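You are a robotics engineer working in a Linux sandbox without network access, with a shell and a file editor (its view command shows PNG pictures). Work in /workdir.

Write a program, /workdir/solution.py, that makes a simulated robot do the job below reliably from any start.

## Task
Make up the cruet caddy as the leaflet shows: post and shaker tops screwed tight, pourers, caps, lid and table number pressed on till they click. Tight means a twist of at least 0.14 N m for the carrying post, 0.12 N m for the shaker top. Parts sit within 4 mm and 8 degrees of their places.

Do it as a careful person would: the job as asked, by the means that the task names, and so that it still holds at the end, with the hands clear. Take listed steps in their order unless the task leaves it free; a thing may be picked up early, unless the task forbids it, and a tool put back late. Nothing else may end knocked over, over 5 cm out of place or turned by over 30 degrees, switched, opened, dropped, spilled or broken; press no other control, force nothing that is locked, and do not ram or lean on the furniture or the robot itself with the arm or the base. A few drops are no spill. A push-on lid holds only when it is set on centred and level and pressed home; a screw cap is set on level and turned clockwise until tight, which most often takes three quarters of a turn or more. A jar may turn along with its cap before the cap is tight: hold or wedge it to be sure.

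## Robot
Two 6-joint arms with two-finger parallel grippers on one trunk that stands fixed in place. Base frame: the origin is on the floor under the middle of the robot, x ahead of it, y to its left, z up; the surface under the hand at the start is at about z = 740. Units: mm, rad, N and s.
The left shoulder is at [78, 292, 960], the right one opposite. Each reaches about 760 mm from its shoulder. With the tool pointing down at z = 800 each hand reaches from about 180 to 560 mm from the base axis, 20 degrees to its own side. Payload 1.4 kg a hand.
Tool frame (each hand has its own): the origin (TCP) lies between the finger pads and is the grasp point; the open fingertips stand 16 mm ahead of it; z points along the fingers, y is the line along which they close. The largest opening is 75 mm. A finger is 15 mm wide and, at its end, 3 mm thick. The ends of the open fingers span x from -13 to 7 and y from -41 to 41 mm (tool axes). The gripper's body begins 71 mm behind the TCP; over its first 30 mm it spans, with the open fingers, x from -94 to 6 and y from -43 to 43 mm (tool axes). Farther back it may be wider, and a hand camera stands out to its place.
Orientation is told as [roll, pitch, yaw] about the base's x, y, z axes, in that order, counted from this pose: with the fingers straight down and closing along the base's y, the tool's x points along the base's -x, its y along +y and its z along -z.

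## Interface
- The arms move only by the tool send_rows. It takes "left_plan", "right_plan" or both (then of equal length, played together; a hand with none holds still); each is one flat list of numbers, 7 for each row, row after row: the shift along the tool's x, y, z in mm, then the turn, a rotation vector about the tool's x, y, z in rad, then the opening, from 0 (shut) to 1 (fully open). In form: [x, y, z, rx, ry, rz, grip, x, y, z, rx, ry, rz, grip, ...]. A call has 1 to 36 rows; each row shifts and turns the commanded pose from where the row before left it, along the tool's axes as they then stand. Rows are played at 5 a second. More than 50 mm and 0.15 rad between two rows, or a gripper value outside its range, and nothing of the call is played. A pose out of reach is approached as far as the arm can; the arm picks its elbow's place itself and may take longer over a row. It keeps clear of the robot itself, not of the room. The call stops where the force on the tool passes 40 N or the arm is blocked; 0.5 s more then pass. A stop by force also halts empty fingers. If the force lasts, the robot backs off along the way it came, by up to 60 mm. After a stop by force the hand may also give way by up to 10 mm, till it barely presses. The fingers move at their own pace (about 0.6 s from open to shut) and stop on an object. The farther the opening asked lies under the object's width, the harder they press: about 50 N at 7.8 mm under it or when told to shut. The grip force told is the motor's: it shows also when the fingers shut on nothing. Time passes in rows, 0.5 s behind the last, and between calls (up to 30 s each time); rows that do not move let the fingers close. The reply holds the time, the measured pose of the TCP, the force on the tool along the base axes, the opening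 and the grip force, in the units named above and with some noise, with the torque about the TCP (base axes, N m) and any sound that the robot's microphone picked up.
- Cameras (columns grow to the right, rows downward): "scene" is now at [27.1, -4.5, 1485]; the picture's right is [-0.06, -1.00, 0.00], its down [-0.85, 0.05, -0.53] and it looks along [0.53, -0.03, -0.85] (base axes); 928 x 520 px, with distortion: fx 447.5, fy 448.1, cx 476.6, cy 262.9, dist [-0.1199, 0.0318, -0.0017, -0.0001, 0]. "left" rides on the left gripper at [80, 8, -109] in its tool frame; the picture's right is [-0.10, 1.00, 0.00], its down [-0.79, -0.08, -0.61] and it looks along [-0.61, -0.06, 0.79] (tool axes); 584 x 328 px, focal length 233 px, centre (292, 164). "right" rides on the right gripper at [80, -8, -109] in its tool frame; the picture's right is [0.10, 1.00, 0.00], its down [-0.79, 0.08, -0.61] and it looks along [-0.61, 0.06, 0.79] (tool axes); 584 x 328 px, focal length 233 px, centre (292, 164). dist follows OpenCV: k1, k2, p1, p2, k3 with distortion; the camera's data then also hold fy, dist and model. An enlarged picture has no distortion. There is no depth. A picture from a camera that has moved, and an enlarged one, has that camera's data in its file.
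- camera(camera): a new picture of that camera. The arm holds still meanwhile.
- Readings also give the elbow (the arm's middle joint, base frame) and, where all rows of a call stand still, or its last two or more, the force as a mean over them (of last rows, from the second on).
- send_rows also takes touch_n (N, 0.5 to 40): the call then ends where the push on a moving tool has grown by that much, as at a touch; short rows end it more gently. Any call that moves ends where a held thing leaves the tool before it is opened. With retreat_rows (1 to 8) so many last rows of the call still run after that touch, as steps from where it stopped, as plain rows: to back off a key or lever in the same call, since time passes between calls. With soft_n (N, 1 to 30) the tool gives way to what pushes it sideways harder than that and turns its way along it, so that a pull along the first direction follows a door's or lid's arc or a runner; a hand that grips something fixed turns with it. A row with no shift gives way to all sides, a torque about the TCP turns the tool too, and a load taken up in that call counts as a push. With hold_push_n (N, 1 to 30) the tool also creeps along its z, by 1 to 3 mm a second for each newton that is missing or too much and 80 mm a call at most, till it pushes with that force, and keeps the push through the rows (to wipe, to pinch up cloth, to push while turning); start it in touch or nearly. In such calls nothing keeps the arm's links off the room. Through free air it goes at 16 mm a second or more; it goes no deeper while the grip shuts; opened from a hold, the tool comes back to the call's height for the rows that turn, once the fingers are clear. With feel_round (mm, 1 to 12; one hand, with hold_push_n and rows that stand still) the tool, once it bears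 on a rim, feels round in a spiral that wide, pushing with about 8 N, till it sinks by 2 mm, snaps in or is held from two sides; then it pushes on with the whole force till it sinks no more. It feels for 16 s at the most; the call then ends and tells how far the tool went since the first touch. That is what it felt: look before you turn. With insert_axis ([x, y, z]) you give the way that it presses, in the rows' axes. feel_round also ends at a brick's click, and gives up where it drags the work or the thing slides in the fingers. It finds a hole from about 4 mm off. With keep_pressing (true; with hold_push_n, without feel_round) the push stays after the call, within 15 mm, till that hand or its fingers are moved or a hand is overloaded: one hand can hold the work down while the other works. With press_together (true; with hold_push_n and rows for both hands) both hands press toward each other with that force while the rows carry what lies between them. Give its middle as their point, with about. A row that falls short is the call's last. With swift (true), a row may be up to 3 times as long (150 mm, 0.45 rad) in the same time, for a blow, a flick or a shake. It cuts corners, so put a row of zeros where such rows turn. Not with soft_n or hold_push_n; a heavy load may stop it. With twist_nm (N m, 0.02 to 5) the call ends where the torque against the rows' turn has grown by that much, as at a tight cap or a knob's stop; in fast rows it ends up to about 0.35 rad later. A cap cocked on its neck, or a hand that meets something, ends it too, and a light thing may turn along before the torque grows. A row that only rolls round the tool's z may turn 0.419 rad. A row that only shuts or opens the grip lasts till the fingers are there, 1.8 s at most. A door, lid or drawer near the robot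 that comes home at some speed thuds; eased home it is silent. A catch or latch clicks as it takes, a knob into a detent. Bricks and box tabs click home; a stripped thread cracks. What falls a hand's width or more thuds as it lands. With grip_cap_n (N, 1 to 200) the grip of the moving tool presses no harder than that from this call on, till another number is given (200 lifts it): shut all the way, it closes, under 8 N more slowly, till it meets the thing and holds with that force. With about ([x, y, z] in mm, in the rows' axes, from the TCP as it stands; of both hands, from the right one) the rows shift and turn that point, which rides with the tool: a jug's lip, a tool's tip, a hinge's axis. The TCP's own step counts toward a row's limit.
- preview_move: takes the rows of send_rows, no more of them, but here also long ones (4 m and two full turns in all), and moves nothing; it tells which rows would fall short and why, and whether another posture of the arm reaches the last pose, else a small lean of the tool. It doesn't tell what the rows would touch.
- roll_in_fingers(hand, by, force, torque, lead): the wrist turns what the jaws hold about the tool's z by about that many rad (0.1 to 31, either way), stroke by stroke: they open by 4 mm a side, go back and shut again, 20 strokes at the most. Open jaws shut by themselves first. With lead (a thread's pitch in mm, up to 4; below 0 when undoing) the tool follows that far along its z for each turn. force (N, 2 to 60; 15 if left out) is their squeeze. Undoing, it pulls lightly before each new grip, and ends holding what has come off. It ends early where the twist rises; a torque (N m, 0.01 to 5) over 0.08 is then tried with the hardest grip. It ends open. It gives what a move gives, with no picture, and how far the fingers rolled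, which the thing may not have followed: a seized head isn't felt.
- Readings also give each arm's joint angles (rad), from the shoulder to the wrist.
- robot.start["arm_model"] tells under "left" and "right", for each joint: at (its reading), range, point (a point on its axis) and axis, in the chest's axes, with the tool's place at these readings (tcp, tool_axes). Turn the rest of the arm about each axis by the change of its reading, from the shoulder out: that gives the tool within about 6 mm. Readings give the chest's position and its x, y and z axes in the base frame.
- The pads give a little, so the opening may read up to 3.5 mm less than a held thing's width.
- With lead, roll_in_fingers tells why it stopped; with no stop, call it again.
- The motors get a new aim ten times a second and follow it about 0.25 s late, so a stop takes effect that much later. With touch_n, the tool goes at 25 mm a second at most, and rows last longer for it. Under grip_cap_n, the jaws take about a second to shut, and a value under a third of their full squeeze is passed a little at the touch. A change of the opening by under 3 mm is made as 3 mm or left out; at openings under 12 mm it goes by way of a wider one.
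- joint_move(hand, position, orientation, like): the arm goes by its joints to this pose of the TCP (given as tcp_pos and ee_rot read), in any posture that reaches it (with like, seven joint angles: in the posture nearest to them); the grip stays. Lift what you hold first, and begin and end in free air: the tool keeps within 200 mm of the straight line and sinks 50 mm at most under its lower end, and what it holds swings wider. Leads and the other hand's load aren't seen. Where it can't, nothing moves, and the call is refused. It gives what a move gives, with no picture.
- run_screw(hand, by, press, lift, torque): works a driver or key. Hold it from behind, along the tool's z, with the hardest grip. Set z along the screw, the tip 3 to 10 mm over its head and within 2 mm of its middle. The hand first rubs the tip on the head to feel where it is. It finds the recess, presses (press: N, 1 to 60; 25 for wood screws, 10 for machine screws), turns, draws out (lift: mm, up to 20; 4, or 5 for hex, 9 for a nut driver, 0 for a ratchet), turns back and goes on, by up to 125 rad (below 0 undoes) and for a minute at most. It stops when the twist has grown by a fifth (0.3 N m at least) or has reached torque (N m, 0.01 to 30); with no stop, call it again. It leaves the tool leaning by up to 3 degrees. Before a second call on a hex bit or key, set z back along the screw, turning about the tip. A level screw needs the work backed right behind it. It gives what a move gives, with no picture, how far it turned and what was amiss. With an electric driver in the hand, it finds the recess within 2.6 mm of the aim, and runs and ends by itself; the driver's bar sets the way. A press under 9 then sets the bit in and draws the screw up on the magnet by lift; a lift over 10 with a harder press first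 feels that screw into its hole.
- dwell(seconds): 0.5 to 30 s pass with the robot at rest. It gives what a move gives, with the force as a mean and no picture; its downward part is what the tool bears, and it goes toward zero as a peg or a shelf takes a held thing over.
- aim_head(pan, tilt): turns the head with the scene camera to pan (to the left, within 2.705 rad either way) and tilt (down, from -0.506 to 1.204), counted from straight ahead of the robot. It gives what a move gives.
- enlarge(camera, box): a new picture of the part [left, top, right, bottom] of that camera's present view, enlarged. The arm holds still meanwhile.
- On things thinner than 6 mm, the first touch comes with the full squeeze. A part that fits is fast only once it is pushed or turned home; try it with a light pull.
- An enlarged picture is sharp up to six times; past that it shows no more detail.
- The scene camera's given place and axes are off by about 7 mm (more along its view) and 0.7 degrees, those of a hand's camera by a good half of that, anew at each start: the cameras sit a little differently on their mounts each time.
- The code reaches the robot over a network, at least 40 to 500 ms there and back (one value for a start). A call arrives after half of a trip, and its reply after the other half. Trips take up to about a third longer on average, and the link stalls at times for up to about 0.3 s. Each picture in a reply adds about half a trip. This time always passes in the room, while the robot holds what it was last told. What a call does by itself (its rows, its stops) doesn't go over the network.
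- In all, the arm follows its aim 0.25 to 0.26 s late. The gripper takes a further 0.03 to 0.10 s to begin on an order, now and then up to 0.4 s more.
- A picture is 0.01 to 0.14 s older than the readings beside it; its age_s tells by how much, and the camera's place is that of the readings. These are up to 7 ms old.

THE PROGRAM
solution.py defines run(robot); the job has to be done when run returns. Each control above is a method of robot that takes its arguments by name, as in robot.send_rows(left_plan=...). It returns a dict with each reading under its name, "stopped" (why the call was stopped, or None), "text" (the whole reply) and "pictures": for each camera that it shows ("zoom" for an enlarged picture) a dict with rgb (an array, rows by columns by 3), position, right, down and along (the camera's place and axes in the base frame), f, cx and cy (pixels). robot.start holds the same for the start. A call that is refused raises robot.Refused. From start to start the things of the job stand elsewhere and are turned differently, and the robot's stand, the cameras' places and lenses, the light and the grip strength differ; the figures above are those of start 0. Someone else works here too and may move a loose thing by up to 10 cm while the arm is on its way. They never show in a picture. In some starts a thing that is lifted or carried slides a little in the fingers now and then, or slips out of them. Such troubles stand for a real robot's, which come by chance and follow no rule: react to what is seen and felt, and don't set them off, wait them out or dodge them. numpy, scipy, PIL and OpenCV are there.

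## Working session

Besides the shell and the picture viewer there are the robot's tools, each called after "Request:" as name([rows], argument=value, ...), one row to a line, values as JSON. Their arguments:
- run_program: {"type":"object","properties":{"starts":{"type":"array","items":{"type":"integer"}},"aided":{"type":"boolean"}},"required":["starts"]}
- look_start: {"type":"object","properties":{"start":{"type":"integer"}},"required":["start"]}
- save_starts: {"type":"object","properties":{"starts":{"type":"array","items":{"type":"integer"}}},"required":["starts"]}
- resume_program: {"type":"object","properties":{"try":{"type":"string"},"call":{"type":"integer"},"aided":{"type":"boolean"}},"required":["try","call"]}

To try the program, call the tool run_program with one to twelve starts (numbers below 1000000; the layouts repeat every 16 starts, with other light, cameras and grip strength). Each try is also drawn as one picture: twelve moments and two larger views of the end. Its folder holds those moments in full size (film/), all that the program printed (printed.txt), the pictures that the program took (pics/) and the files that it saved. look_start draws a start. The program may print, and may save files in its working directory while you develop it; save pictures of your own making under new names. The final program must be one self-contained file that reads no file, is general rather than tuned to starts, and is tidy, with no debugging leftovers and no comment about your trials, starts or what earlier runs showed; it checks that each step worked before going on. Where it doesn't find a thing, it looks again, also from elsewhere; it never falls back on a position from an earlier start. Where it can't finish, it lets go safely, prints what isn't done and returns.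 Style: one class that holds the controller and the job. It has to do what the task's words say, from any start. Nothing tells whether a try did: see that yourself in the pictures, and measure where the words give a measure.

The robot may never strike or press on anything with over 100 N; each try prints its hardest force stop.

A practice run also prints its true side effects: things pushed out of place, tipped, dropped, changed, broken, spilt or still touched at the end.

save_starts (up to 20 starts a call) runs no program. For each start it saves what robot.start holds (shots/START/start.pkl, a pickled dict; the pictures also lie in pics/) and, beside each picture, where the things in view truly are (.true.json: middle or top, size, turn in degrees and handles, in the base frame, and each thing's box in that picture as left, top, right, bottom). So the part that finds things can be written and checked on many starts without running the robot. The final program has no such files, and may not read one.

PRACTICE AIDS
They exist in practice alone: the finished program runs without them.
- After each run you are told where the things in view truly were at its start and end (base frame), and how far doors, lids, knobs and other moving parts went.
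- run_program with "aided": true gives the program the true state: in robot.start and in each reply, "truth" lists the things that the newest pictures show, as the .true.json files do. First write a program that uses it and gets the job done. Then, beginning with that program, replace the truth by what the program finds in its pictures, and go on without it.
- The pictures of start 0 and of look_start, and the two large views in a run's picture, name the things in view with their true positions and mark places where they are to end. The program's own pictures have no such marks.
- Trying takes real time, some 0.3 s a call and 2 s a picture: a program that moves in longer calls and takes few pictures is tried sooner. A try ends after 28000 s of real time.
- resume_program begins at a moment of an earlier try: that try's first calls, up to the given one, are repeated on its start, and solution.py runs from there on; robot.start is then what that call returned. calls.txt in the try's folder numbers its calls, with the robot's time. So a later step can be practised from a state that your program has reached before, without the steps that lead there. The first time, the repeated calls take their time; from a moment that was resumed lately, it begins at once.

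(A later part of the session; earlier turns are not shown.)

Request:
run_program(starts=[112,113,114,115,116,117,118])

```text
start 112: the program ran to its end; ended at 1951 s after 1521 calls; force stops 0; side effects: none; picture: runs/065_start112/film.png
truly, at the start (base frame, mm): cruet caddy block middle [440.0, 117.0, 761.0], turned -3.0 degrees; ceramic oil cruet middle [513.0, 350.0, 796.0], turned -136.0 degrees; ceramic vinegar cruet middle [651.0, 147.0, 796.0], turned 83.0 degrees; salt shaker middle [507.0, 520.0, 771.0], turned -100.0 degrees; pepper shaker middle [667.0, 269.0, 771.0], turned -124.0 degrees; toothpick pot middle [326.0, 256.0, 774.0], turned 72.0 degrees; napkin pack middle [679.0, 76.0, 782.0], turned -168.0 degrees; tapas menu middle [675.0, -120.0, 806.0], turned -116.0 degrees; carrying post middle [558.0, -383.0, 818.0], turned -91.0 degrees; table number middle [333.0, -435.0, 752.0], turned 167.0 degrees; steel pourer middle [480.0, -51.0, 751.0], turned -61.0 degrees; pourer cap middle [489.0, -239.0, 747.0], turned 79.0 degrees; steel pourer middle [662.0, -255.0, 751.0], turned 69.0 degrees; pourer cap middle [344.0, -281.0, 747.0], turned 25.0 degrees; shaker top middle [517.0, 242.0, 749.0], turned -98.0 degrees; shaker top middle [339.0, 440.0, 749.0], turned 41.0 degrees
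truly, at the end (base frame, mm): cruet caddy block middle [442.0, 119.0, 761.0], turned -2.0 degrees; ceramic oil cruet middle [368.0, 130.0, 808.0], turned 21.0 degrees; ceramic vinegar cruet middle [519.0, 124.0, 808.0], turned 29.0 degrees; salt shaker middle [364.0, 68.0, 783.0], turned -85.0 degrees; pepper shaker middle [515.0, 60.0, 783.0], turned -90.0 degrees; toothpick pot middle [441.0, 66.0, 786.0], turned 74.0 degrees; napkin pack middle [388.0, 182.0, 794.0], turned 177.0 degrees; tapas menu middle [504.0, 178.0, 814.0], turned 178.0 degrees; carrying post middle [442.0, 127.0, 844.0], turned -31.0 degrees; table number middle [442.0, 127.0, 919.0], turned -93.0 degrees; steel pourer middle [519.0, 124.0, 878.0], turned -127.0 degrees; pourer cap middle [368.0, 130.0, 901.0], turned -123.0 degrees; steel pourer middle [368.0, 130.0, 878.0], turned -110.0 degrees; pourer cap middle [519.0, 124.0, 901.0], turned -125.0 degrees; shaker top middle [364.0, 68.0, 811.0], turned -149.0 degrees; shaker top middle [515.0, 60.0, 811.0], turned -61.0 degrees
The caddy is made up.

start 113: the program ran to its end; ended at 2632 s after 1974 calls; force stops 0; side effects: none; picture: runs/065_start113/film.png
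truly, at the start (base frame, mm): cruet caddy block middle [465.0, -90.0, 761.0], turned -90.0 degrees; ceramic oil cruet middle [321.0, 214.0, 796.0], turned 82.0 degrees; ceramic vinegar cruet middle [612.0, 109.0, 796.0], turned 114.0 degrees; salt shaker middle [590.0, 366.0, 771.0], turned -164.0 degrees; pepper shaker middle [610.0, -124.0, 771.0], turned 136.0 degrees; toothpick pot middle [441.0, 285.0, 774.0], turned 79.0 degrees; napkin pack middle [402.0, -445.0, 782.0], turned 172.0 degrees; tapas menu middle [646.0, -272.0, 806.0], turned -91.0 degrees; carrying post middle [501.0, -520.0, 818.0], turned -90.0 degrees; table number middle [250.0, -516.0, 752.0], turned -31.0 degrees; steel pourer middle [488.0, -372.0, 751.0], turned 89.0 degrees; pourer cap middle [658.0, -378.0, 747.0], turned -135.0 degrees; steel pourer middle [329.0, -163.0, 751.0], turned 149.0 degrees; pourer cap middle [487.0, -289.0, 747.0], turned -96.0 degrees; shaker top middle [291.0, 48.0, 749.0], turned -55.0 degrees; shaker top middle [562.0, 247.0, 749.0], turned -179.0 degrees
truly, at the end (base frame, mm): cruet caddy block middle [448.0, -123.0, 761.0], turned -91.0 degrees; ceramic oil cruet middle [458.0, -47.0, 808.0], turned 99.0 degrees; ceramic vinegar cruet middle [456.0, -197.0, 808.0], turned 109.0 degrees; salt shaker middle [395.0, -47.0, 783.0], turned -87.0 degrees; pepper shaker middle [392.0, -196.0, 783.0], turned 56.0 degrees; toothpick pot middle [395.0, -123.0, 786.0], turned 50.0 degrees; napkin pack middle [511.0, -65.0, 794.0], turned 89.0 degrees; tapas menu middle [513.0, -181.0, 814.0], turned -91.0 degrees; carrying post middle [456.0, -123.0, 844.0], turned -30.0 degrees; table number middle [456.0, -123.0, 919.0], turned 70.0 degrees;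 steel pourer middle [456.0, -197.0, 878.0], turned -79.0 degrees; pourer cap middle [456.0, -197.0, 901.0], turned -53.0 degrees; steel pourer middle [458.0, -47.0, 878.0], turned -172.0 degrees; pourer cap middle [458.0, -47.0, 901.0], turned -147.0 degrees; shaker top middle [392.0, -196.0, 811.0], turned -41.0 degrees; shaker top middle [395.0, -47.0, 811.0], turned -88.0 degrees
napkins: the napkins does not go in
The caddy is made up.

start 114: the program crashed; ended at 7685 s after 3847 calls; force stops 2, the hardest at 54 N; side effects: cruet top1 is still touched; picture: runs/065_start114/film.png
truly, at the start (base frame, mm): cruet caddy block middle [485.0, 183.0, 761.0], turned -114.0 degrees; ceramic oil cruet middle [729.0, 406.0, 796.0], turned -94.0 degrees; ceramic vinegar cruet middle [578.0, 400.0, 796.0], turned 150.0 degrees; salt shaker middle [691.0, 112.0, 771.0], turned 3.0 degrees; pepper shaker middle [502.0, 409.0, 771.0], turned -22.0 degrees; toothpick pot middle [373.0, 484.0, 774.0], turned 133.0 degrees; napkin pack middle [326.0, -41.0, 782.0], turned 35.0 degrees; tapas menu middle [605.0, -128.0, 806.0], turned -95.0 degrees; carrying post middle [595.0, -378.0, 818.0], turned -111.0 degrees; table number middle [329.0, -133.0, 752.0], turned 101.0 degrees; steel pourer middle [470.0, -128.0, 751.0], turned -69.0 degrees; pourer cap middle [388.0, -187.0, 747.0], turned -101.0 degrees; steel pourer middle [470.0, -332.0, 751.0], turned 89.0 degrees; pourer cap middle [712.0, -118.0, 747.0], turned 12.0 degrees; shaker top middle [675.0, 203.0, 749.0], turned -6.0 degrees; shaker top middle [315.0, 296.0, 749.0], turned -152.0 degrees
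truly, at the end (base frame, mm): cruet caddy block middle [474.0, 199.0, 761.0], turned -108.0 degrees; ceramic oil cruet middle [506.0, 268.0, 808.0], turned -142.0 degrees; ceramic vinegar cruet middle [458.0, 124.0, 808.0], turned 112.0 degrees; salt shaker middle [447.0, 287.0, 783.0], turned -3.0 degrees; pepper shaker middle [253.0, 105.0, 771.0], turned -178.0 degrees; toothpick pot middle [424.0, 213.0, 786.0], turned 144.0 degrees; napkin pack middle [551.0, 234.0, 794.0], turned 72.0 degrees; tapas menu middle [515.0, 125.0, 814.0], turned -107.0 degrees; carrying post middle [482.0, 196.0, 844.0], turned -63.0 degrees; table number middle [482.0, 196.0, 919.0], turned 145.0 degrees; steel pourer middle [458.0, 124.0, 878.0], turned -83.0 degrees; pourer cap middle [458.0, 124.0, 902.0], turned -134.0 degrees; steel pourer middle [506.0, 268.0, 878.0], turned -169.0 degrees; pourer cap middle [506.0, 268.0, 901.0], turned -171.0 degrees; shaker top middle [253.0, 105.0, 805.0], turned 85.0 degrees; shaker top middle [124.0, 570.0, 992.0], turned 132.0 degrees
py", line 2315, in set_in_place
    self.insert(thing, goal)
    ~~~~~~~~~~~^^^^^^^^^^^^^
  File "solution.py", line 2285, in insert
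    self.look_at_fit(thing, base, cameras, (1, 4, 12))
    ~~~~~~~~~~~~~~~~^^^^^^^^^^^^^^^^^^^^^^^^^^^^^^^^^^
  File "solution.py", line 2214, in look_at_fit
    raise Setback(f"the {base.name} is not where it was")
<run_path>.Setback: the pepper is not where it was

During handling of the above exception, another exception occurred:

Traceback (most recent call last):
  File "solution.py", line 2713, in attempt
    step(*arguments)
    ~~~~^^^^^^^^^^^^
  File "solution.py", line 2363, in inspect
    raise Setback(f"the {thing.name} does not sit in its place")
<run_path>.Setback: the pepper does not sit in its place

During handling of the above exception, another exception occurred:

Traceback (most recent call last):
  File "solution.py", line 2763, in run
    CruetCaddy(robot).make_up()
    ~~~~~~~~~~~~~~~~~~~~~~~~~^^
  File "solution.py", line 2755, in make_up
    self.work_through()
    ~~~~~~~~~~~~~~~~~^^
  File "solution.py", line 2736, in work_through
    if not self.mount(name):
           ~~~~~~~~~~^^^^^^
  File "solution.py", line 2704, in mount
    self.recheck(support)
    ~~~~~~~~~~~~^^^^^^^^^
  File "solution.py", line 2667, in recheck
    self.attempt(self.inspect, thing)
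    ~~~~~~~~~~~~^^^^^^^^^^^^^^^^^^^^^
  File "solution.py", line 2717, in attempt
    self.recover()
    ~~~~~~~~~~~~^^
  File "solution.py", line 2647, in recover
    self.unload(arm.held)
    ~~~~~~~~~~~^^^^^^^^^^
  File "solution.py", line 2636, in unload
    move = self.best_stopover(thing, self.holds(thing, self.things), self.things)
  File "solution.py", line 1701, in best_stopover
    for grasp, cost in self.last_grasps(hand, thing, rest, scene):
                       ~~~~~~~~~~~~~~~~^^^^^^^^^^^^^^^^^^^^^^^^^^
  File "solution.py", line 1656, in last_grasps
    goals, goal_costs = self.goals(thing.name, scene)
                        ~~~~~~~~~~^^^^^^^^^^^^^^^^^^^
  File "solution.py", line 1604, in goals
    seat = self.seat_pose(name, scene)
  File "solution.py", line 1600, in seat_pose
    return scene[self.seats[name].base].pose @ shift(self.seats[name].place)
           ~~~~~^^^^^^^^^^^^^^^^^^^^^^^
KeyError: 'pepper'

start 115: the program ran to its end; ended at 2785 s after 1550 calls; force stops 0; side effects: none; picture: runs/065_start115/film.png
truly, at the start (base frame, mm): cruet caddy block middle [465.0, 210.0, 761.0], turned -90.0 degrees; ceramic oil cruet middle [288.0, 424.0, 796.0], turned -164.0 degrees; ceramic vinegar cruet middle [601.0, 522.0, 796.0], turned 74.0 degrees; salt shaker middle [411.0, 507.0, 771.0], turned -47.0 degrees; pepper shaker middle [290.0, 222.0, 771.0], turned 30.0 degrees; toothpick pot middle [618.0, 270.0, 774.0], turned -23.0 degrees; napkin pack middle [639.0, 55.0, 782.0], turned -94.0 degrees; tapas menu middle [552.0, 6.0, 806.0], turned -109.0 degrees; carrying post middle [427.0, -198.0, 818.0], turned -72.0 degrees; table number middle [520.0, -328.0, 752.0], turned 4.0 degrees; steel pourer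 middle [318.0, 122.0, 751.0], turned 118.0 degrees; pourer cap middle [474.0, -12.0, 747.0], turned 164.0 degrees; steel pourer middle [651.0, -93.0, 751.0], turned -157.0 degrees; pourer cap middle [590.0, -122.0, 747.0], turned 81.0 degrees; shaker top middle [679.0, 488.0, 749.0], turned 90.0 degrees; shaker top middle [423.0, 391.0, 749.0], turned 119.0 degrees
truly, at the end (base frame, mm): cruet caddy block middle [466.0, 210.0, 761.0], turned -90.0 degrees; ceramic oil cruet middle [475.0, 284.0, 808.0], turned 140.0 degrees; ceramic vinegar cruet middle [474.0, 136.0, 808.0], turned 95.0 degrees; salt shaker middle [412.0, 286.0, 783.0], turned 75.0 degrees; pepper shaker middle [412.0, 135.0, 783.0], turned -67.0 degrees; toothpick pot middle [412.0, 211.0, 786.0], turned 24.0 degrees; napkin pack middle [526.0, 266.0, 794.0], turned -90.0 degrees; tapas menu middle [527.0, 153.0, 814.0], turned -90.0 degrees; carrying post middle [474.0, 210.0, 844.0], turned -28.0 degrees; table number middle [474.0, 210.0, 919.0], turned 176.0 degrees; steel pourer middle [474.0, 136.0, 878.0], turned -133.0 degrees; pourer cap middle [475.0, 284.0, 901.0], turned 110.0 degrees; steel pourer middle [475.0, 284.0, 878.0], turned -179.0 degrees; pourer cap middle [474.0, 136.0, 901.0], turned -115.0 degrees; shaker top middle [412.0, 286.0, 811.0], turned 89.0 degrees; shaker top middle [412.0, 135.0, 811.0], turned 11.0 degrees
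The caddy is made up.

start 116: the program ran to its end; ended at 2019 s after 1510 calls; force stops 0; side effects: none; picture: runs/065_start116/film.png
truly, at the start (base frame, mm): cruet caddy block middle [521.0, 165.0, 761.0], turned -88.0 degrees; ceramic oil cruet middle [531.0, 464.0, 796.0], turned -157.0 degrees; ceramic vinegar cruet middle [636.0, 521.0, 796.0], turned 48.0 degrees; salt shaker middle [660.0, 367.0, 771.0], turned 31.0 degrees; pepper shaker middle [351.0, 536.0, 771.0], turned 109.0 degrees; toothpick pot middle [442.0, 343.0, 774.0], turned -78.0 degrees; napkin pack middle [356.0, 243.0, 782.0], turned 73.0 degrees; tapas menu middle [658.0, 34.0, 806.0], turned -78.0 degrees; carrying post middle [497.0, -239.0, 818.0], turned -67.0 degrees; table number middle [369.0, -195.0, 752.0], turned -137.0 degrees; steel pourer middle [574.0, -15.0, 751.0], turned -177.0 degrees; pourer cap middle [411.0, -17.0, 747.0], turned -48.0 degrees; steel pourer middle [589.0, -195.0, 751.0], turned -16.0 degrees; pourer cap middle [317.0, 88.0, 747.0], turned -174.0 degrees; shaker top middle [688.0, 252.0, 749.0], turned -123.0 degrees; shaker top middle [519.0, 338.0, 749.0], turned 28.0 degrees
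truly, at the end (base frame, mm): cruet caddy block middle [522.0, 165.0, 761.0], turned -88.0 degrees; ceramic oil cruet middle [528.0, 239.0, 808.0], turned 146.0 degrees; ceramic vinegar cruet middle [532.0, 90.0, 808.0], turned 66.0 degrees; salt shaker middle [465.0, 238.0, 783.0], turned -9.0 degrees; pepper shaker middle [472.0, 89.0, 783.0], turned -105.0 degrees; toothpick pot middle [469.0, 163.0, 786.0], turned 120.0 degrees; napkin pack middle [581.0, 224.0, 794.0], turned -88.0 degrees; tapas menu middle [590.0, 108.0, 814.0], turned -88.0 degrees; carrying post middle [529.0, 165.0, 844.0], turned -28.0 degrees; table number middle [529.0, 165.0, 919.0], turned -92.0 degrees; steel pourer middle [528.0, 239.0, 878.0], turned 101.0 degrees; pourer cap middle [528.0, 239.0, 901.0], turned -154.0 degrees; steel pourer middle [532.0, 90.0, 878.0], turned -147.0 degrees; pourer cap middle [532.0, 90.0, 902.0], turned -157.0 degrees; shaker top middle [472.0, 89.0, 811.0], turned -151.0 degrees; shaker top middle [465.0, 238.0, 811.0], turned -161.0 degrees
The caddy is made up.

start 117: the program ran to its end; ended at 2089 s after 1667 calls; force stops 0; side effects: none; picture: runs/065_start117/film.png
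truly, at the start (base frame, mm): cruet caddy block middle [465.0, 60.0, 761.0], turned -90.0 degrees; ceramic oil cruet middle [498.0, 230.0, 796.0], turned -148.0 degrees; ceramic vinegar cruet middle [218.0, 354.0, 796.0], turned -101.0 degrees; salt shaker middle [310.0, 464.0, 771.0], turned -78.0 degrees; pepper shaker middle [418.0, 253.0, 771.0], turned -111.0 degrees; toothpick pot middle [631.0, 351.0, 774.0], turned -176.0 degrees; napkin pack middle [529.0, -119.0, 782.0], turned -85.0 degrees; tapas menu middle [644.0, -68.0, 806.0], turned -93.0 degrees; carrying post middle [482.0, -321.0, 818.0], turned -85.0 degrees; table number middle [319.0, -421.0, 752.0], turned -101.0 degrees; steel pourer middle [293.0, -124.0, 751.0], turned -139.0 degrees; pourer cap middle [635.0, 41.0, 747.0], turned 70.0 degrees; steel pourer middle [454.0, -106.0, 751.0], turned 53.0 degrees; pourer cap middle [288.0, 127.0, 747.0], turned 91.0 degrees; shaker top middle [643.0, 192.0, 749.0], turned -70.0 degrees; shaker top middle [545.0, 498.0, 749.0], turned -97.0 degrees
truly, at the end (base frame, mm): cruet caddy block middle [466.0, 60.0, 761.0], turned -90.0 degrees; ceramic oil cruet middle [475.0, 135.0, 808.0], turned -175.0 degrees; ceramic vinegar cruet middle [475.0, -14.0, 808.0], turned 113.0 degrees; salt shaker middle [413.0, 136.0, 783.0], turned 110.0 degrees; pepper shaker middle [411.0, -14.0, 783.0], turned 68.0 degrees; toothpick pot middle [413.0, 60.0, 786.0], turned 160.0 degrees; napkin pack middle [528.0, 118.0, 794.0], turned 90.0 degrees; tapas menu middle [527.0, 3.0, 814.0], turned -90.0 degrees; carrying post middle [474.0, 60.0, 844.0], turned -50.0 degrees; table number middle [474.0, 60.0, 919.0], turned 9.0 degrees; steel pourer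 middle [475.0, -14.0, 878.0], turned -173.0 degrees; pourer cap middle [475.0, 135.0, 901.0], turned -127.0 degrees; steel pourer middle [475.0, 135.0, 878.0], turned -137.0 degrees; pourer cap middle [475.0, -14.0, 902.0], turned -143.0 degrees; shaker top middle [413.0, 136.0, 811.0], turned -89.0 degrees; shaker top middle [411.0, -14.0, 811.0], turned -24.0 degrees
The caddy is made up.

start 118: the program ran to its end; ended at 2814 s after 1711 calls; force stops 0; side effects: none; picture: runs/065_start118/film.png
truly, at the start (base frame, mm): cruet caddy block middle [471.0, 55.0, 761.0], turned -95.0 degrees; ceramic oil cruet middle [537.0, 281.0, 796.0], turned 42.0 degrees; ceramic vinegar cruet middle [435.0, 466.0, 796.0], turned -70.0 degrees; salt shaker middle [314.0, 261.0, 771.0], turned 142.0 degrees; pepper shaker middle [614.0, 384.0, 771.0], turned 83.0 degrees; toothpick pot middle [605.0, 135.0, 774.0], turned 21.0 degrees; napkin pack middle [341.0, -347.0, 782.0], turned -171.0 degrees; tapas menu middle [655.0, -107.0, 806.0], turned -104.0 degrees; carrying post middle [566.0, -353.0, 818.0], turned -88.0 degrees; table number middle [479.0, -162.0, 752.0], turned -10.0 degrees; steel pourer middle [760.0, -226.0, 751.0], turned 147.0 degrees; pourer cap middle [389.0, -439.0, 747.0], turned 161.0 degrees; steel pourer middle [572.0, -155.0, 751.0], turned 88.0 degrees; pourer cap middle [491.0, -440.0, 747.0], turned 117.0 degrees; shaker top middle [672.0, 74.0, 749.0], turned -112.0 degrees; shaker top middle [413.0, 288.0, 749.0], turned -89.0 degrees
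truly, at the end (base frame, mm): cruet caddy block middle [472.0, 55.0, 761.0], turned -95.0 degrees; ceramic oil cruet middle [487.0, 130.0, 808.0], turned -9.0 degrees; ceramic vinegar cruet middle [474.0, -19.0, 808.0], turned 177.0 degrees; salt shaker middle [425.0, 135.0, 783.0], turned 13.0 degrees; pepper shaker middle [412.0, -15.0, 783.0], turned 43.0 degrees; toothpick pot middle [419.0, 59.0, 786.0], turned 157.0 degrees; napkin pack middle [538.0, 106.0, 794.0], turned 85.0 degrees; tapas menu middle [527.0, -8.0, 814.0], turned -95.0 degrees; carrying post middle [480.0, 54.0, 844.0], turned -34.0 degrees; table number middle [480.0, 54.0, 919.0], turned 14.0 degrees; steel pourer middle [474.0, -19.0, 878.0], turned -40.0 degrees; pourer cap middle [474.0, -19.0, 901.0], turned 143.0 degrees; steel pourer middle [487.0, 130.0, 878.0], turned -172.0 degrees; pourer cap middle [487.0, 130.0, 901.0], turned -172.0 degrees; shaker top middle [412.0, -15.0, 811.0], turned -98.0 degrees; shaker top middle [425.0, 135.0, 811.0], turned 31.0 degrees
The caddy is made up.
```

```bash
cd /workdir; head -c 3500 runs/065_start114/printed.txt; ls runs/065_start114; for i in 112 113 114 115 116 117 118; do stat -c '%y' runs/065_start$i/calls.txt; done; tail -3 runs/065_start114/calls.txt | cut -c1-200
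```

```text
pourer 2: the pourer 2 slipped out of the fingers
top 1: the top 1 does not sit in its place
top 1: the pepper is not where it was
the pepper does not sit in its place
top 1: the top 1 is not where it was
the pepper does not sit in its place
pepper: the pepper does not sit in its place
pepper: the pepper does not sit in its place
pepper: the pepper does not sit in its place
pepper: the pepper does not sit in its place
pepper: the pepper does not sit in its place
pepper: the pepper does not sit in its place
pepper: the left arm did not get where it was going
pepper: the pepper does not sit in its place
pepper: the pepper does not sit in its place
pepper: the pepper does not sit in its place
pepper: the pepper does not sit in its place
pepper: the pepper does not sit in its place
pepper: the pepper does not sit in its place
pepper: the pepper does not sit in its place
top 2: the pepper is not where it was
the pepper does not sit in its place
Traceback (most recent call last):
  File "solution.py", line 2693, in mount
    self.advance(name, count)
    ~~~~~~~~~~~~^^^^^^^^^^^^^
  File "solution.py", line 2673, in advance
    self.bring(name, self.next_move)
    ~~~~~~~~~~^^^^^^^^^^^^^^^^^^^^^^
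  File "solution.py", line 2631, in bring
    return self.set_in_place(thing, move.goal)
           ~~~~~~~~~~~~~~~~~^^^^^^^^^^^^^^^^^^
  File "solution.py", line 2315, in set_in_place
    self.insert(thing, goal)
    ~~~~~~~~~~~^^^^^^^^^^^^^
  File "solution.py", line 2285, in insert
    self.look_at_fit(thing, base, cameras, (1, 4, 12))
    ~~~~~~~~~~~~~~~~^^^^^^^^^^^^^^^^^^^^^^^^^^^^^^^^^^
  File "solution.py", line 2214, in look_at_fit
    raise Setback(f"the {base.name} is not where it was")
<run_path>.Setback: the pepper is not where it was

During handling of the above exception, another exception occurred:

Traceback (most recent call last):
  File "solution.py", line 2713, in attempt
    step(*arguments)
    ~~~~^^^^^^^^^^^^
  File "solution.py", line 2363, in inspect
    raise Setback(f"the {thing.name} does not sit in its place")
<run_path>.Setback: the pepper does not sit in its place

During handling of the above exception, another exception occurred:

Traceback (most recent call last):
  File "solution.py", line 2763, in run
    CruetCaddy(robot).make_up()
    ~~~~~~~~~~~~~~~~~~~~~~~~~^^
  File "solution.py", line 2755, in make_up
    self.work_through()
    ~~~~~~~~~~~~~~~~~^^
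  File "solution.py", line 2736, in work_through
    if not self.mount(name):
           ~~~~~~~~~~^^^^^^
  File "solution.py", line 2704, in mount
    self.recheck(support)
    ~~~~~~~~~~~~^^^^^^^^^
  File "solution.py", line 2667, in recheck
    self.attempt(self.inspect, thing)
    ~~~~~~~~~~~~^^^^^^^^^^^^^^^^^^^^^
  File "solution.py", line 2717, in attempt
    self.recover()
    ~~~~~~~~~~~~^^
  File "solution.py", line 2647, in recover
    self.unload(arm.held)
    ~~~~~~~~~~~^^^^^^^^^^
  File "solution.py", line 2636, in unload
    move = self.best_stopover(thing, self.holds(thing, self.things), self.things)
  File "solution.py", line 1701, in best_stopover
    for grasp, cost in self.last_grasps(hand, thing, rest, scene):
                       ~~~~~~~~~~~~~~~~^^^^^^^^^^^^^^^^^^^^^^^^^^
  File "solution.py", line 1656, in last_grasps
    goalscalls.txt
film
film.png
pics
printed.txt
solution.py
1970-01-01 00:00:00.000000000 +0000
1970-01-01 00:00:00.000000000 +0000
1970-01-01 00:00:00.000000000 +0000
1970-01-01 00:00:00.000000000 +0000
1970-01-01 00:00:00.000000000 +0000
1970-01-01 00:00:00.000000000 +0000
1970-01-01 00:00:00.000000000 +0000
3845 7682.9 s enlarge
3846 7684.0 s enlarge
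3847 7685.1 s send_rows
```

View /workdir/runs/065_start114/film.png

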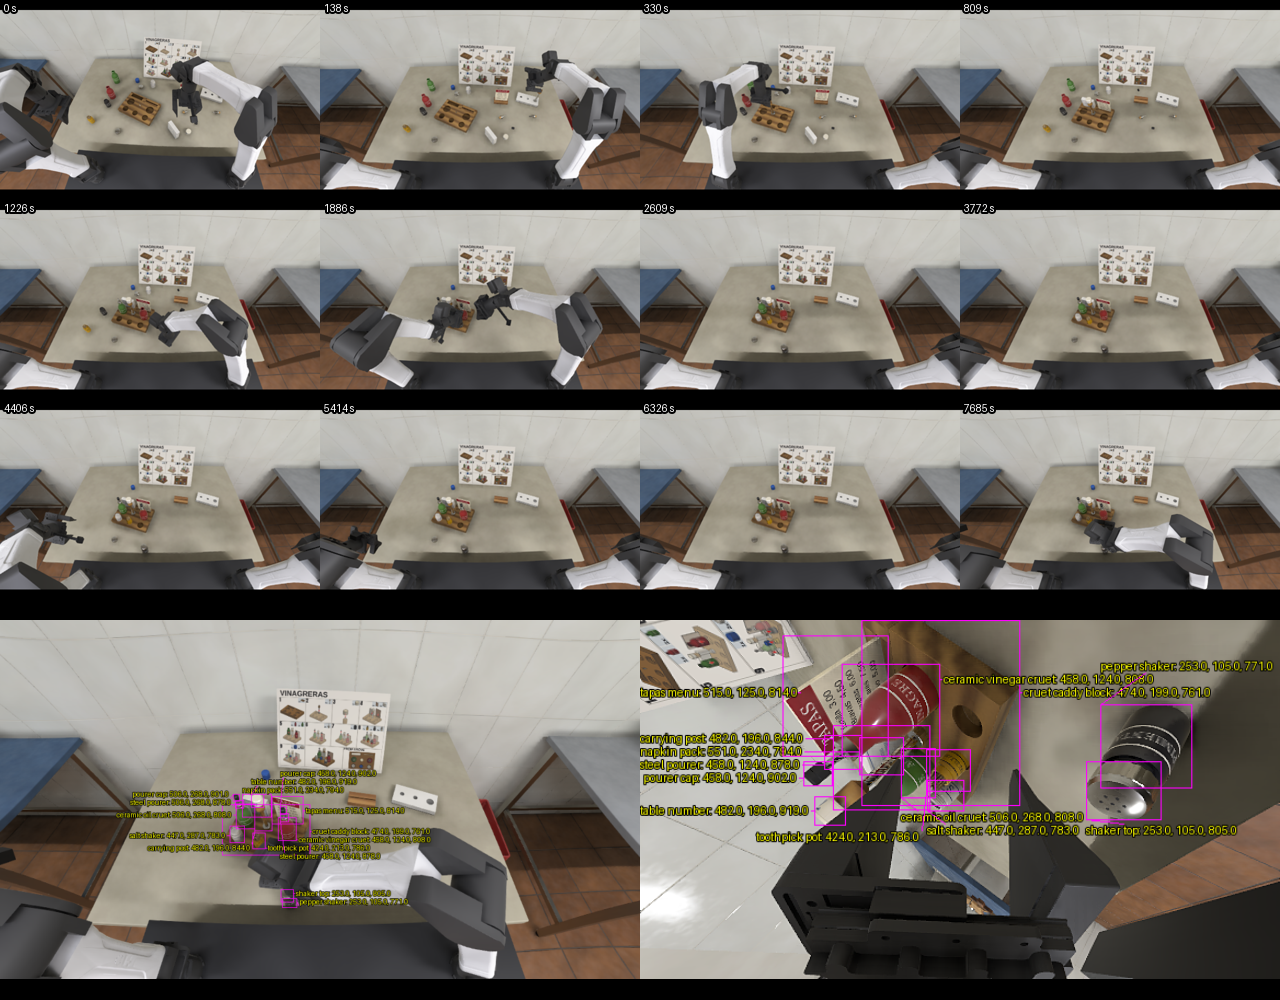

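```bash
cd /workdir && cat tmp/track.py; ls runs/065_start114/pics | wc -l; ls runs/065_start114/pics | tail -3; ./py tmp/track.py 065_114 "[399,144,805]" 1750 2400 60 40
```

```text
import sys,glob,json,cv2,numpy as np
run=glob.glob(f'/workdir/runs/{sys.argv[1].replace("_","_start")}')[0]; P=np.array(eval(sys.argv[2]),float); t0,t1=map(float,sys.argv[3:5]); R=float(sys.argv[5]) if len(sys.argv)>5 else 90
N=int(sys.argv[6]) if len(sys.argv)>6 else 24
T={int(l.split()[0]):float(l.split()[1]) for l in open(run+'/calls.txt')}
ims=[]
for f in sorted(glob.glob(run+'/pics/*.json'),key=lambda f:int(f.split('/')[-1].split('_')[0])):
    n=int(f.split('/')[-1].split('_')[0])
    if not t0<=T.get(n,-1)<=t1: continue
    j=json.load(open(f)); d=P-j['position']; z=d@j['along']
    if z<40: continue
    u=np.array([d@j['right'],d@j['down']])/z*j['f']+[j['cx'],j['cy']]; im=cv2.imread(f[:-4]+'png'); h,w=im.shape[:2]
    if not(0<u[0]<w and 0<u[1]<h): continue
    s=110/(R/z*j['f']); M=np.array([[s,0,110-s*u[0]],[0,s,110-s*u[1]]]); c=cv2.warpAffine(im,M,(220,220),flags=cv2.INTER_AREA)
    cv2.putText(c,f'{n} {T[n]:.0f}s z{z:.0f}',(3,14),0,.5,(0,255,255)); ims.append(c)
print(len(ims)); ims=[ims[int(i)] for i in np.unique(np.linspace(0,len(ims)-1,N).astype(int))]; ims+=[ims[0]*0]*(-len(ims)%6)
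cv2.imwrite('/workdir/tmp/a.png',np.vstack([np.hstack(ims[i:i+6]) for i in range(0,len(ims),6)]))
3542
994_zoom.png
997_zoom.json
997_zoom.png
96
```

View /workdir/tmp/a.png

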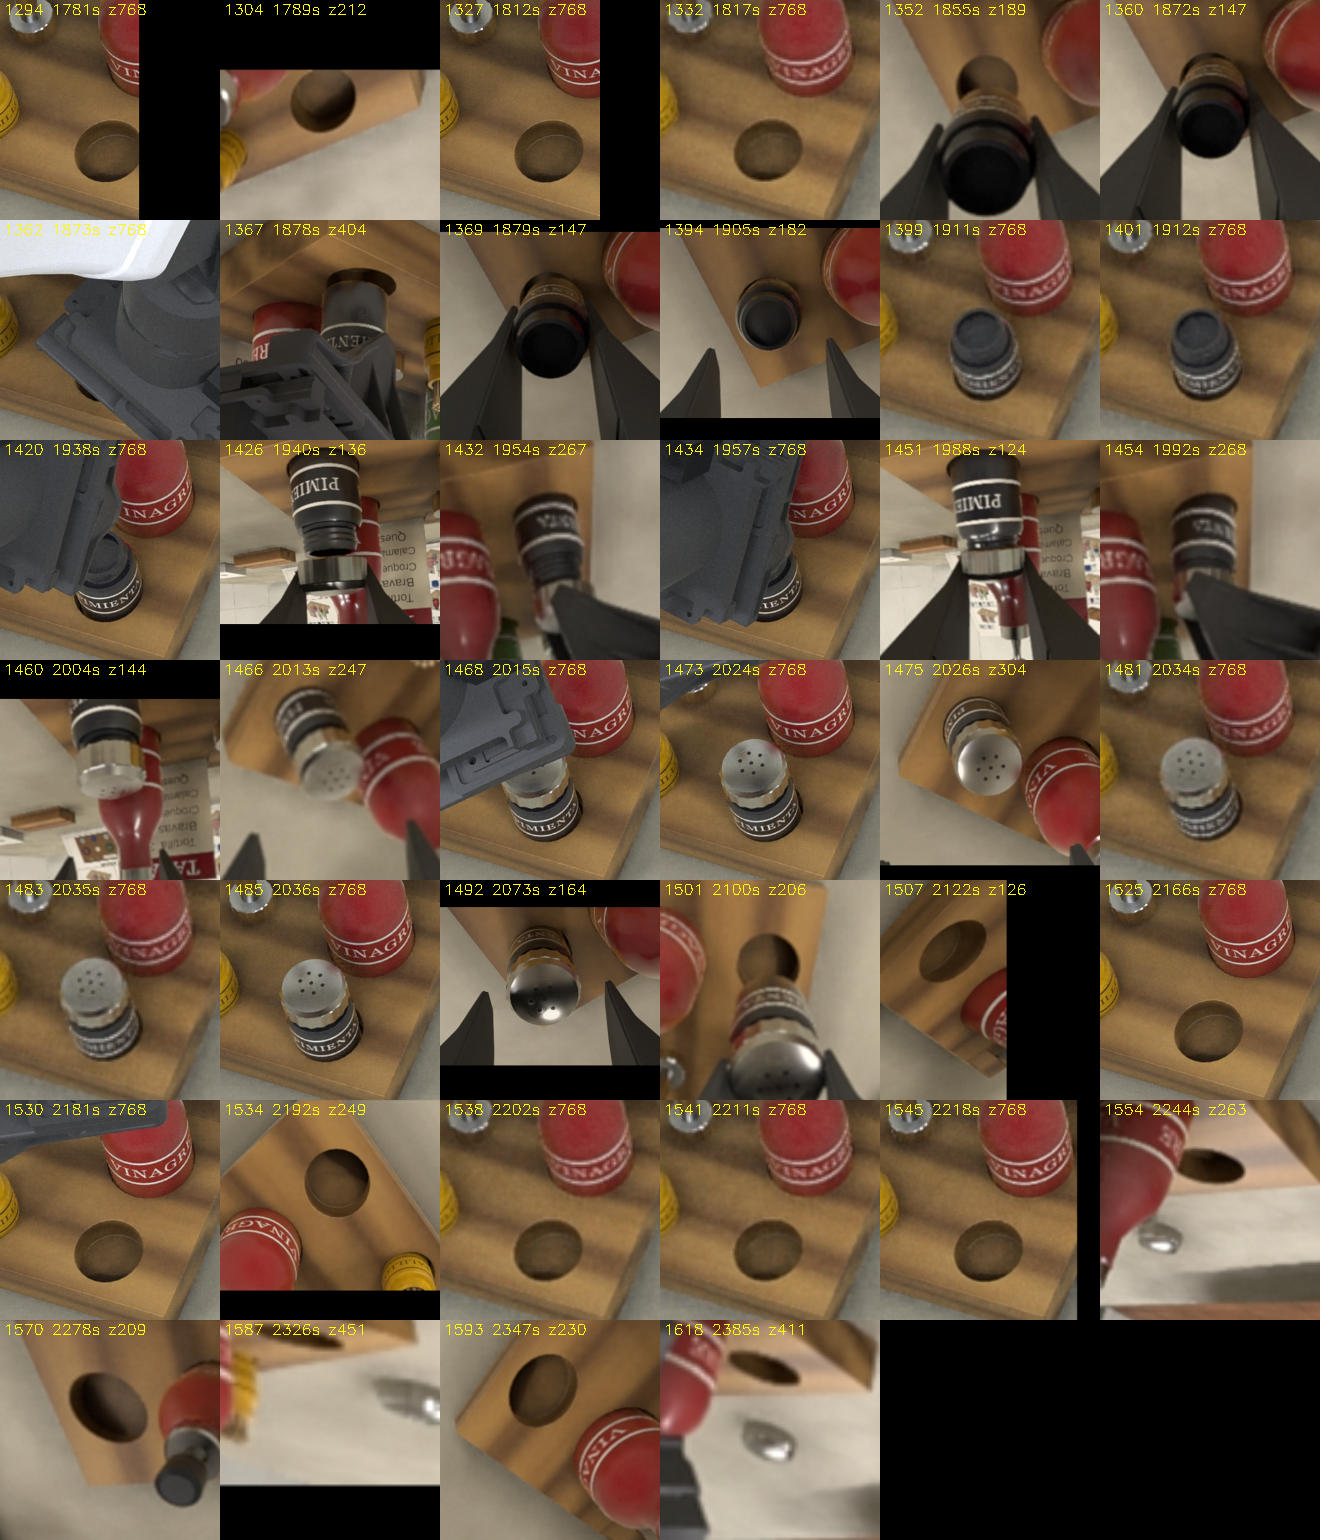

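```bash
cd /workdir && ./py tmp/track.py 065_114 "[399,144,812]" 1985 2105 32 24; sed -n 1436,1502p runs/065_start114/calls.txt | awk '{printf "%s:%s:%s ", $1,$2,$4}'
```

```text
29
1436:1959.5:send_rows 1437:1961.8:send_rows 1438:1962.9:dwell 1439:1963.1:enlarge 1440:1971.9:send_rows 1441:1973.1:dwell 1442:1973.3:camera 1443:1973.6:enlarge 1444:1974.5:enlarge 1445:1976.0:send_rows 1446:1983.1:send_rows 1447:1984.3:dwell 1448:1984.5:camera 1449:1984.8:enlarge 1450:1986.7:send_rows 1451:1987.8:dwell 1452:1990.4:send_rows 1453:1991.6:dwell 1454:1992.5:send_rows 1455:1993.4:send_rows 1456:1994.2:send_rows 1457:1995.1:send_rows 1458:1996.6:send_rows 1459:1997.7:send_rows 1460:2003.6:send_rows 1461:2004.8:dwell 1462:2005.0:enlarge 1463:2005.6:camera 1464:2005.8:enlarge 1465:2006.1:enlarge 1466:2013.4:send_rows 1467:2014.6:dwell 1468:2014.8:camera 1469:2015.1:enlarge 1470:2016.5:enlarge 1471:2022.9:send_rows 1472:2024.1:dwell 1473:2024.3:camera 1474:2024.7:enlarge 1475:2025.6:enlarge 1476:2028.1:send_rows 1477:2032.8:send_rows 1478:2033.0:enlarge 1479:2033.3:enlarge 1480:2033.5:enlarge 1481:2033.8:enlarge 1482:2034.4:enlarge 1483:2035.2:enlarge 1484:2035.5:enlarge 1485:2035.8:enlarge 1486:2036.0:enlarge 1487:2036.3:enlarge 1488:2036.6:enlarge 1489:2036.9:enlarge 1490:2037.2:enlarge 1491:2037.4:enlarge 1492:2073.0:send_rows 1493:2074.2:dwell 1494:2074.4:camera 1495:2074.9:enlarge 1496:2086.3:send_rows 1497:2089.8:send_rows 1498:2091.0:dwell 1499:2091.2:camera 1500:2091.6:enlarge 1501:2099.7:send_rows 1502:2104.8:send_rows 
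```

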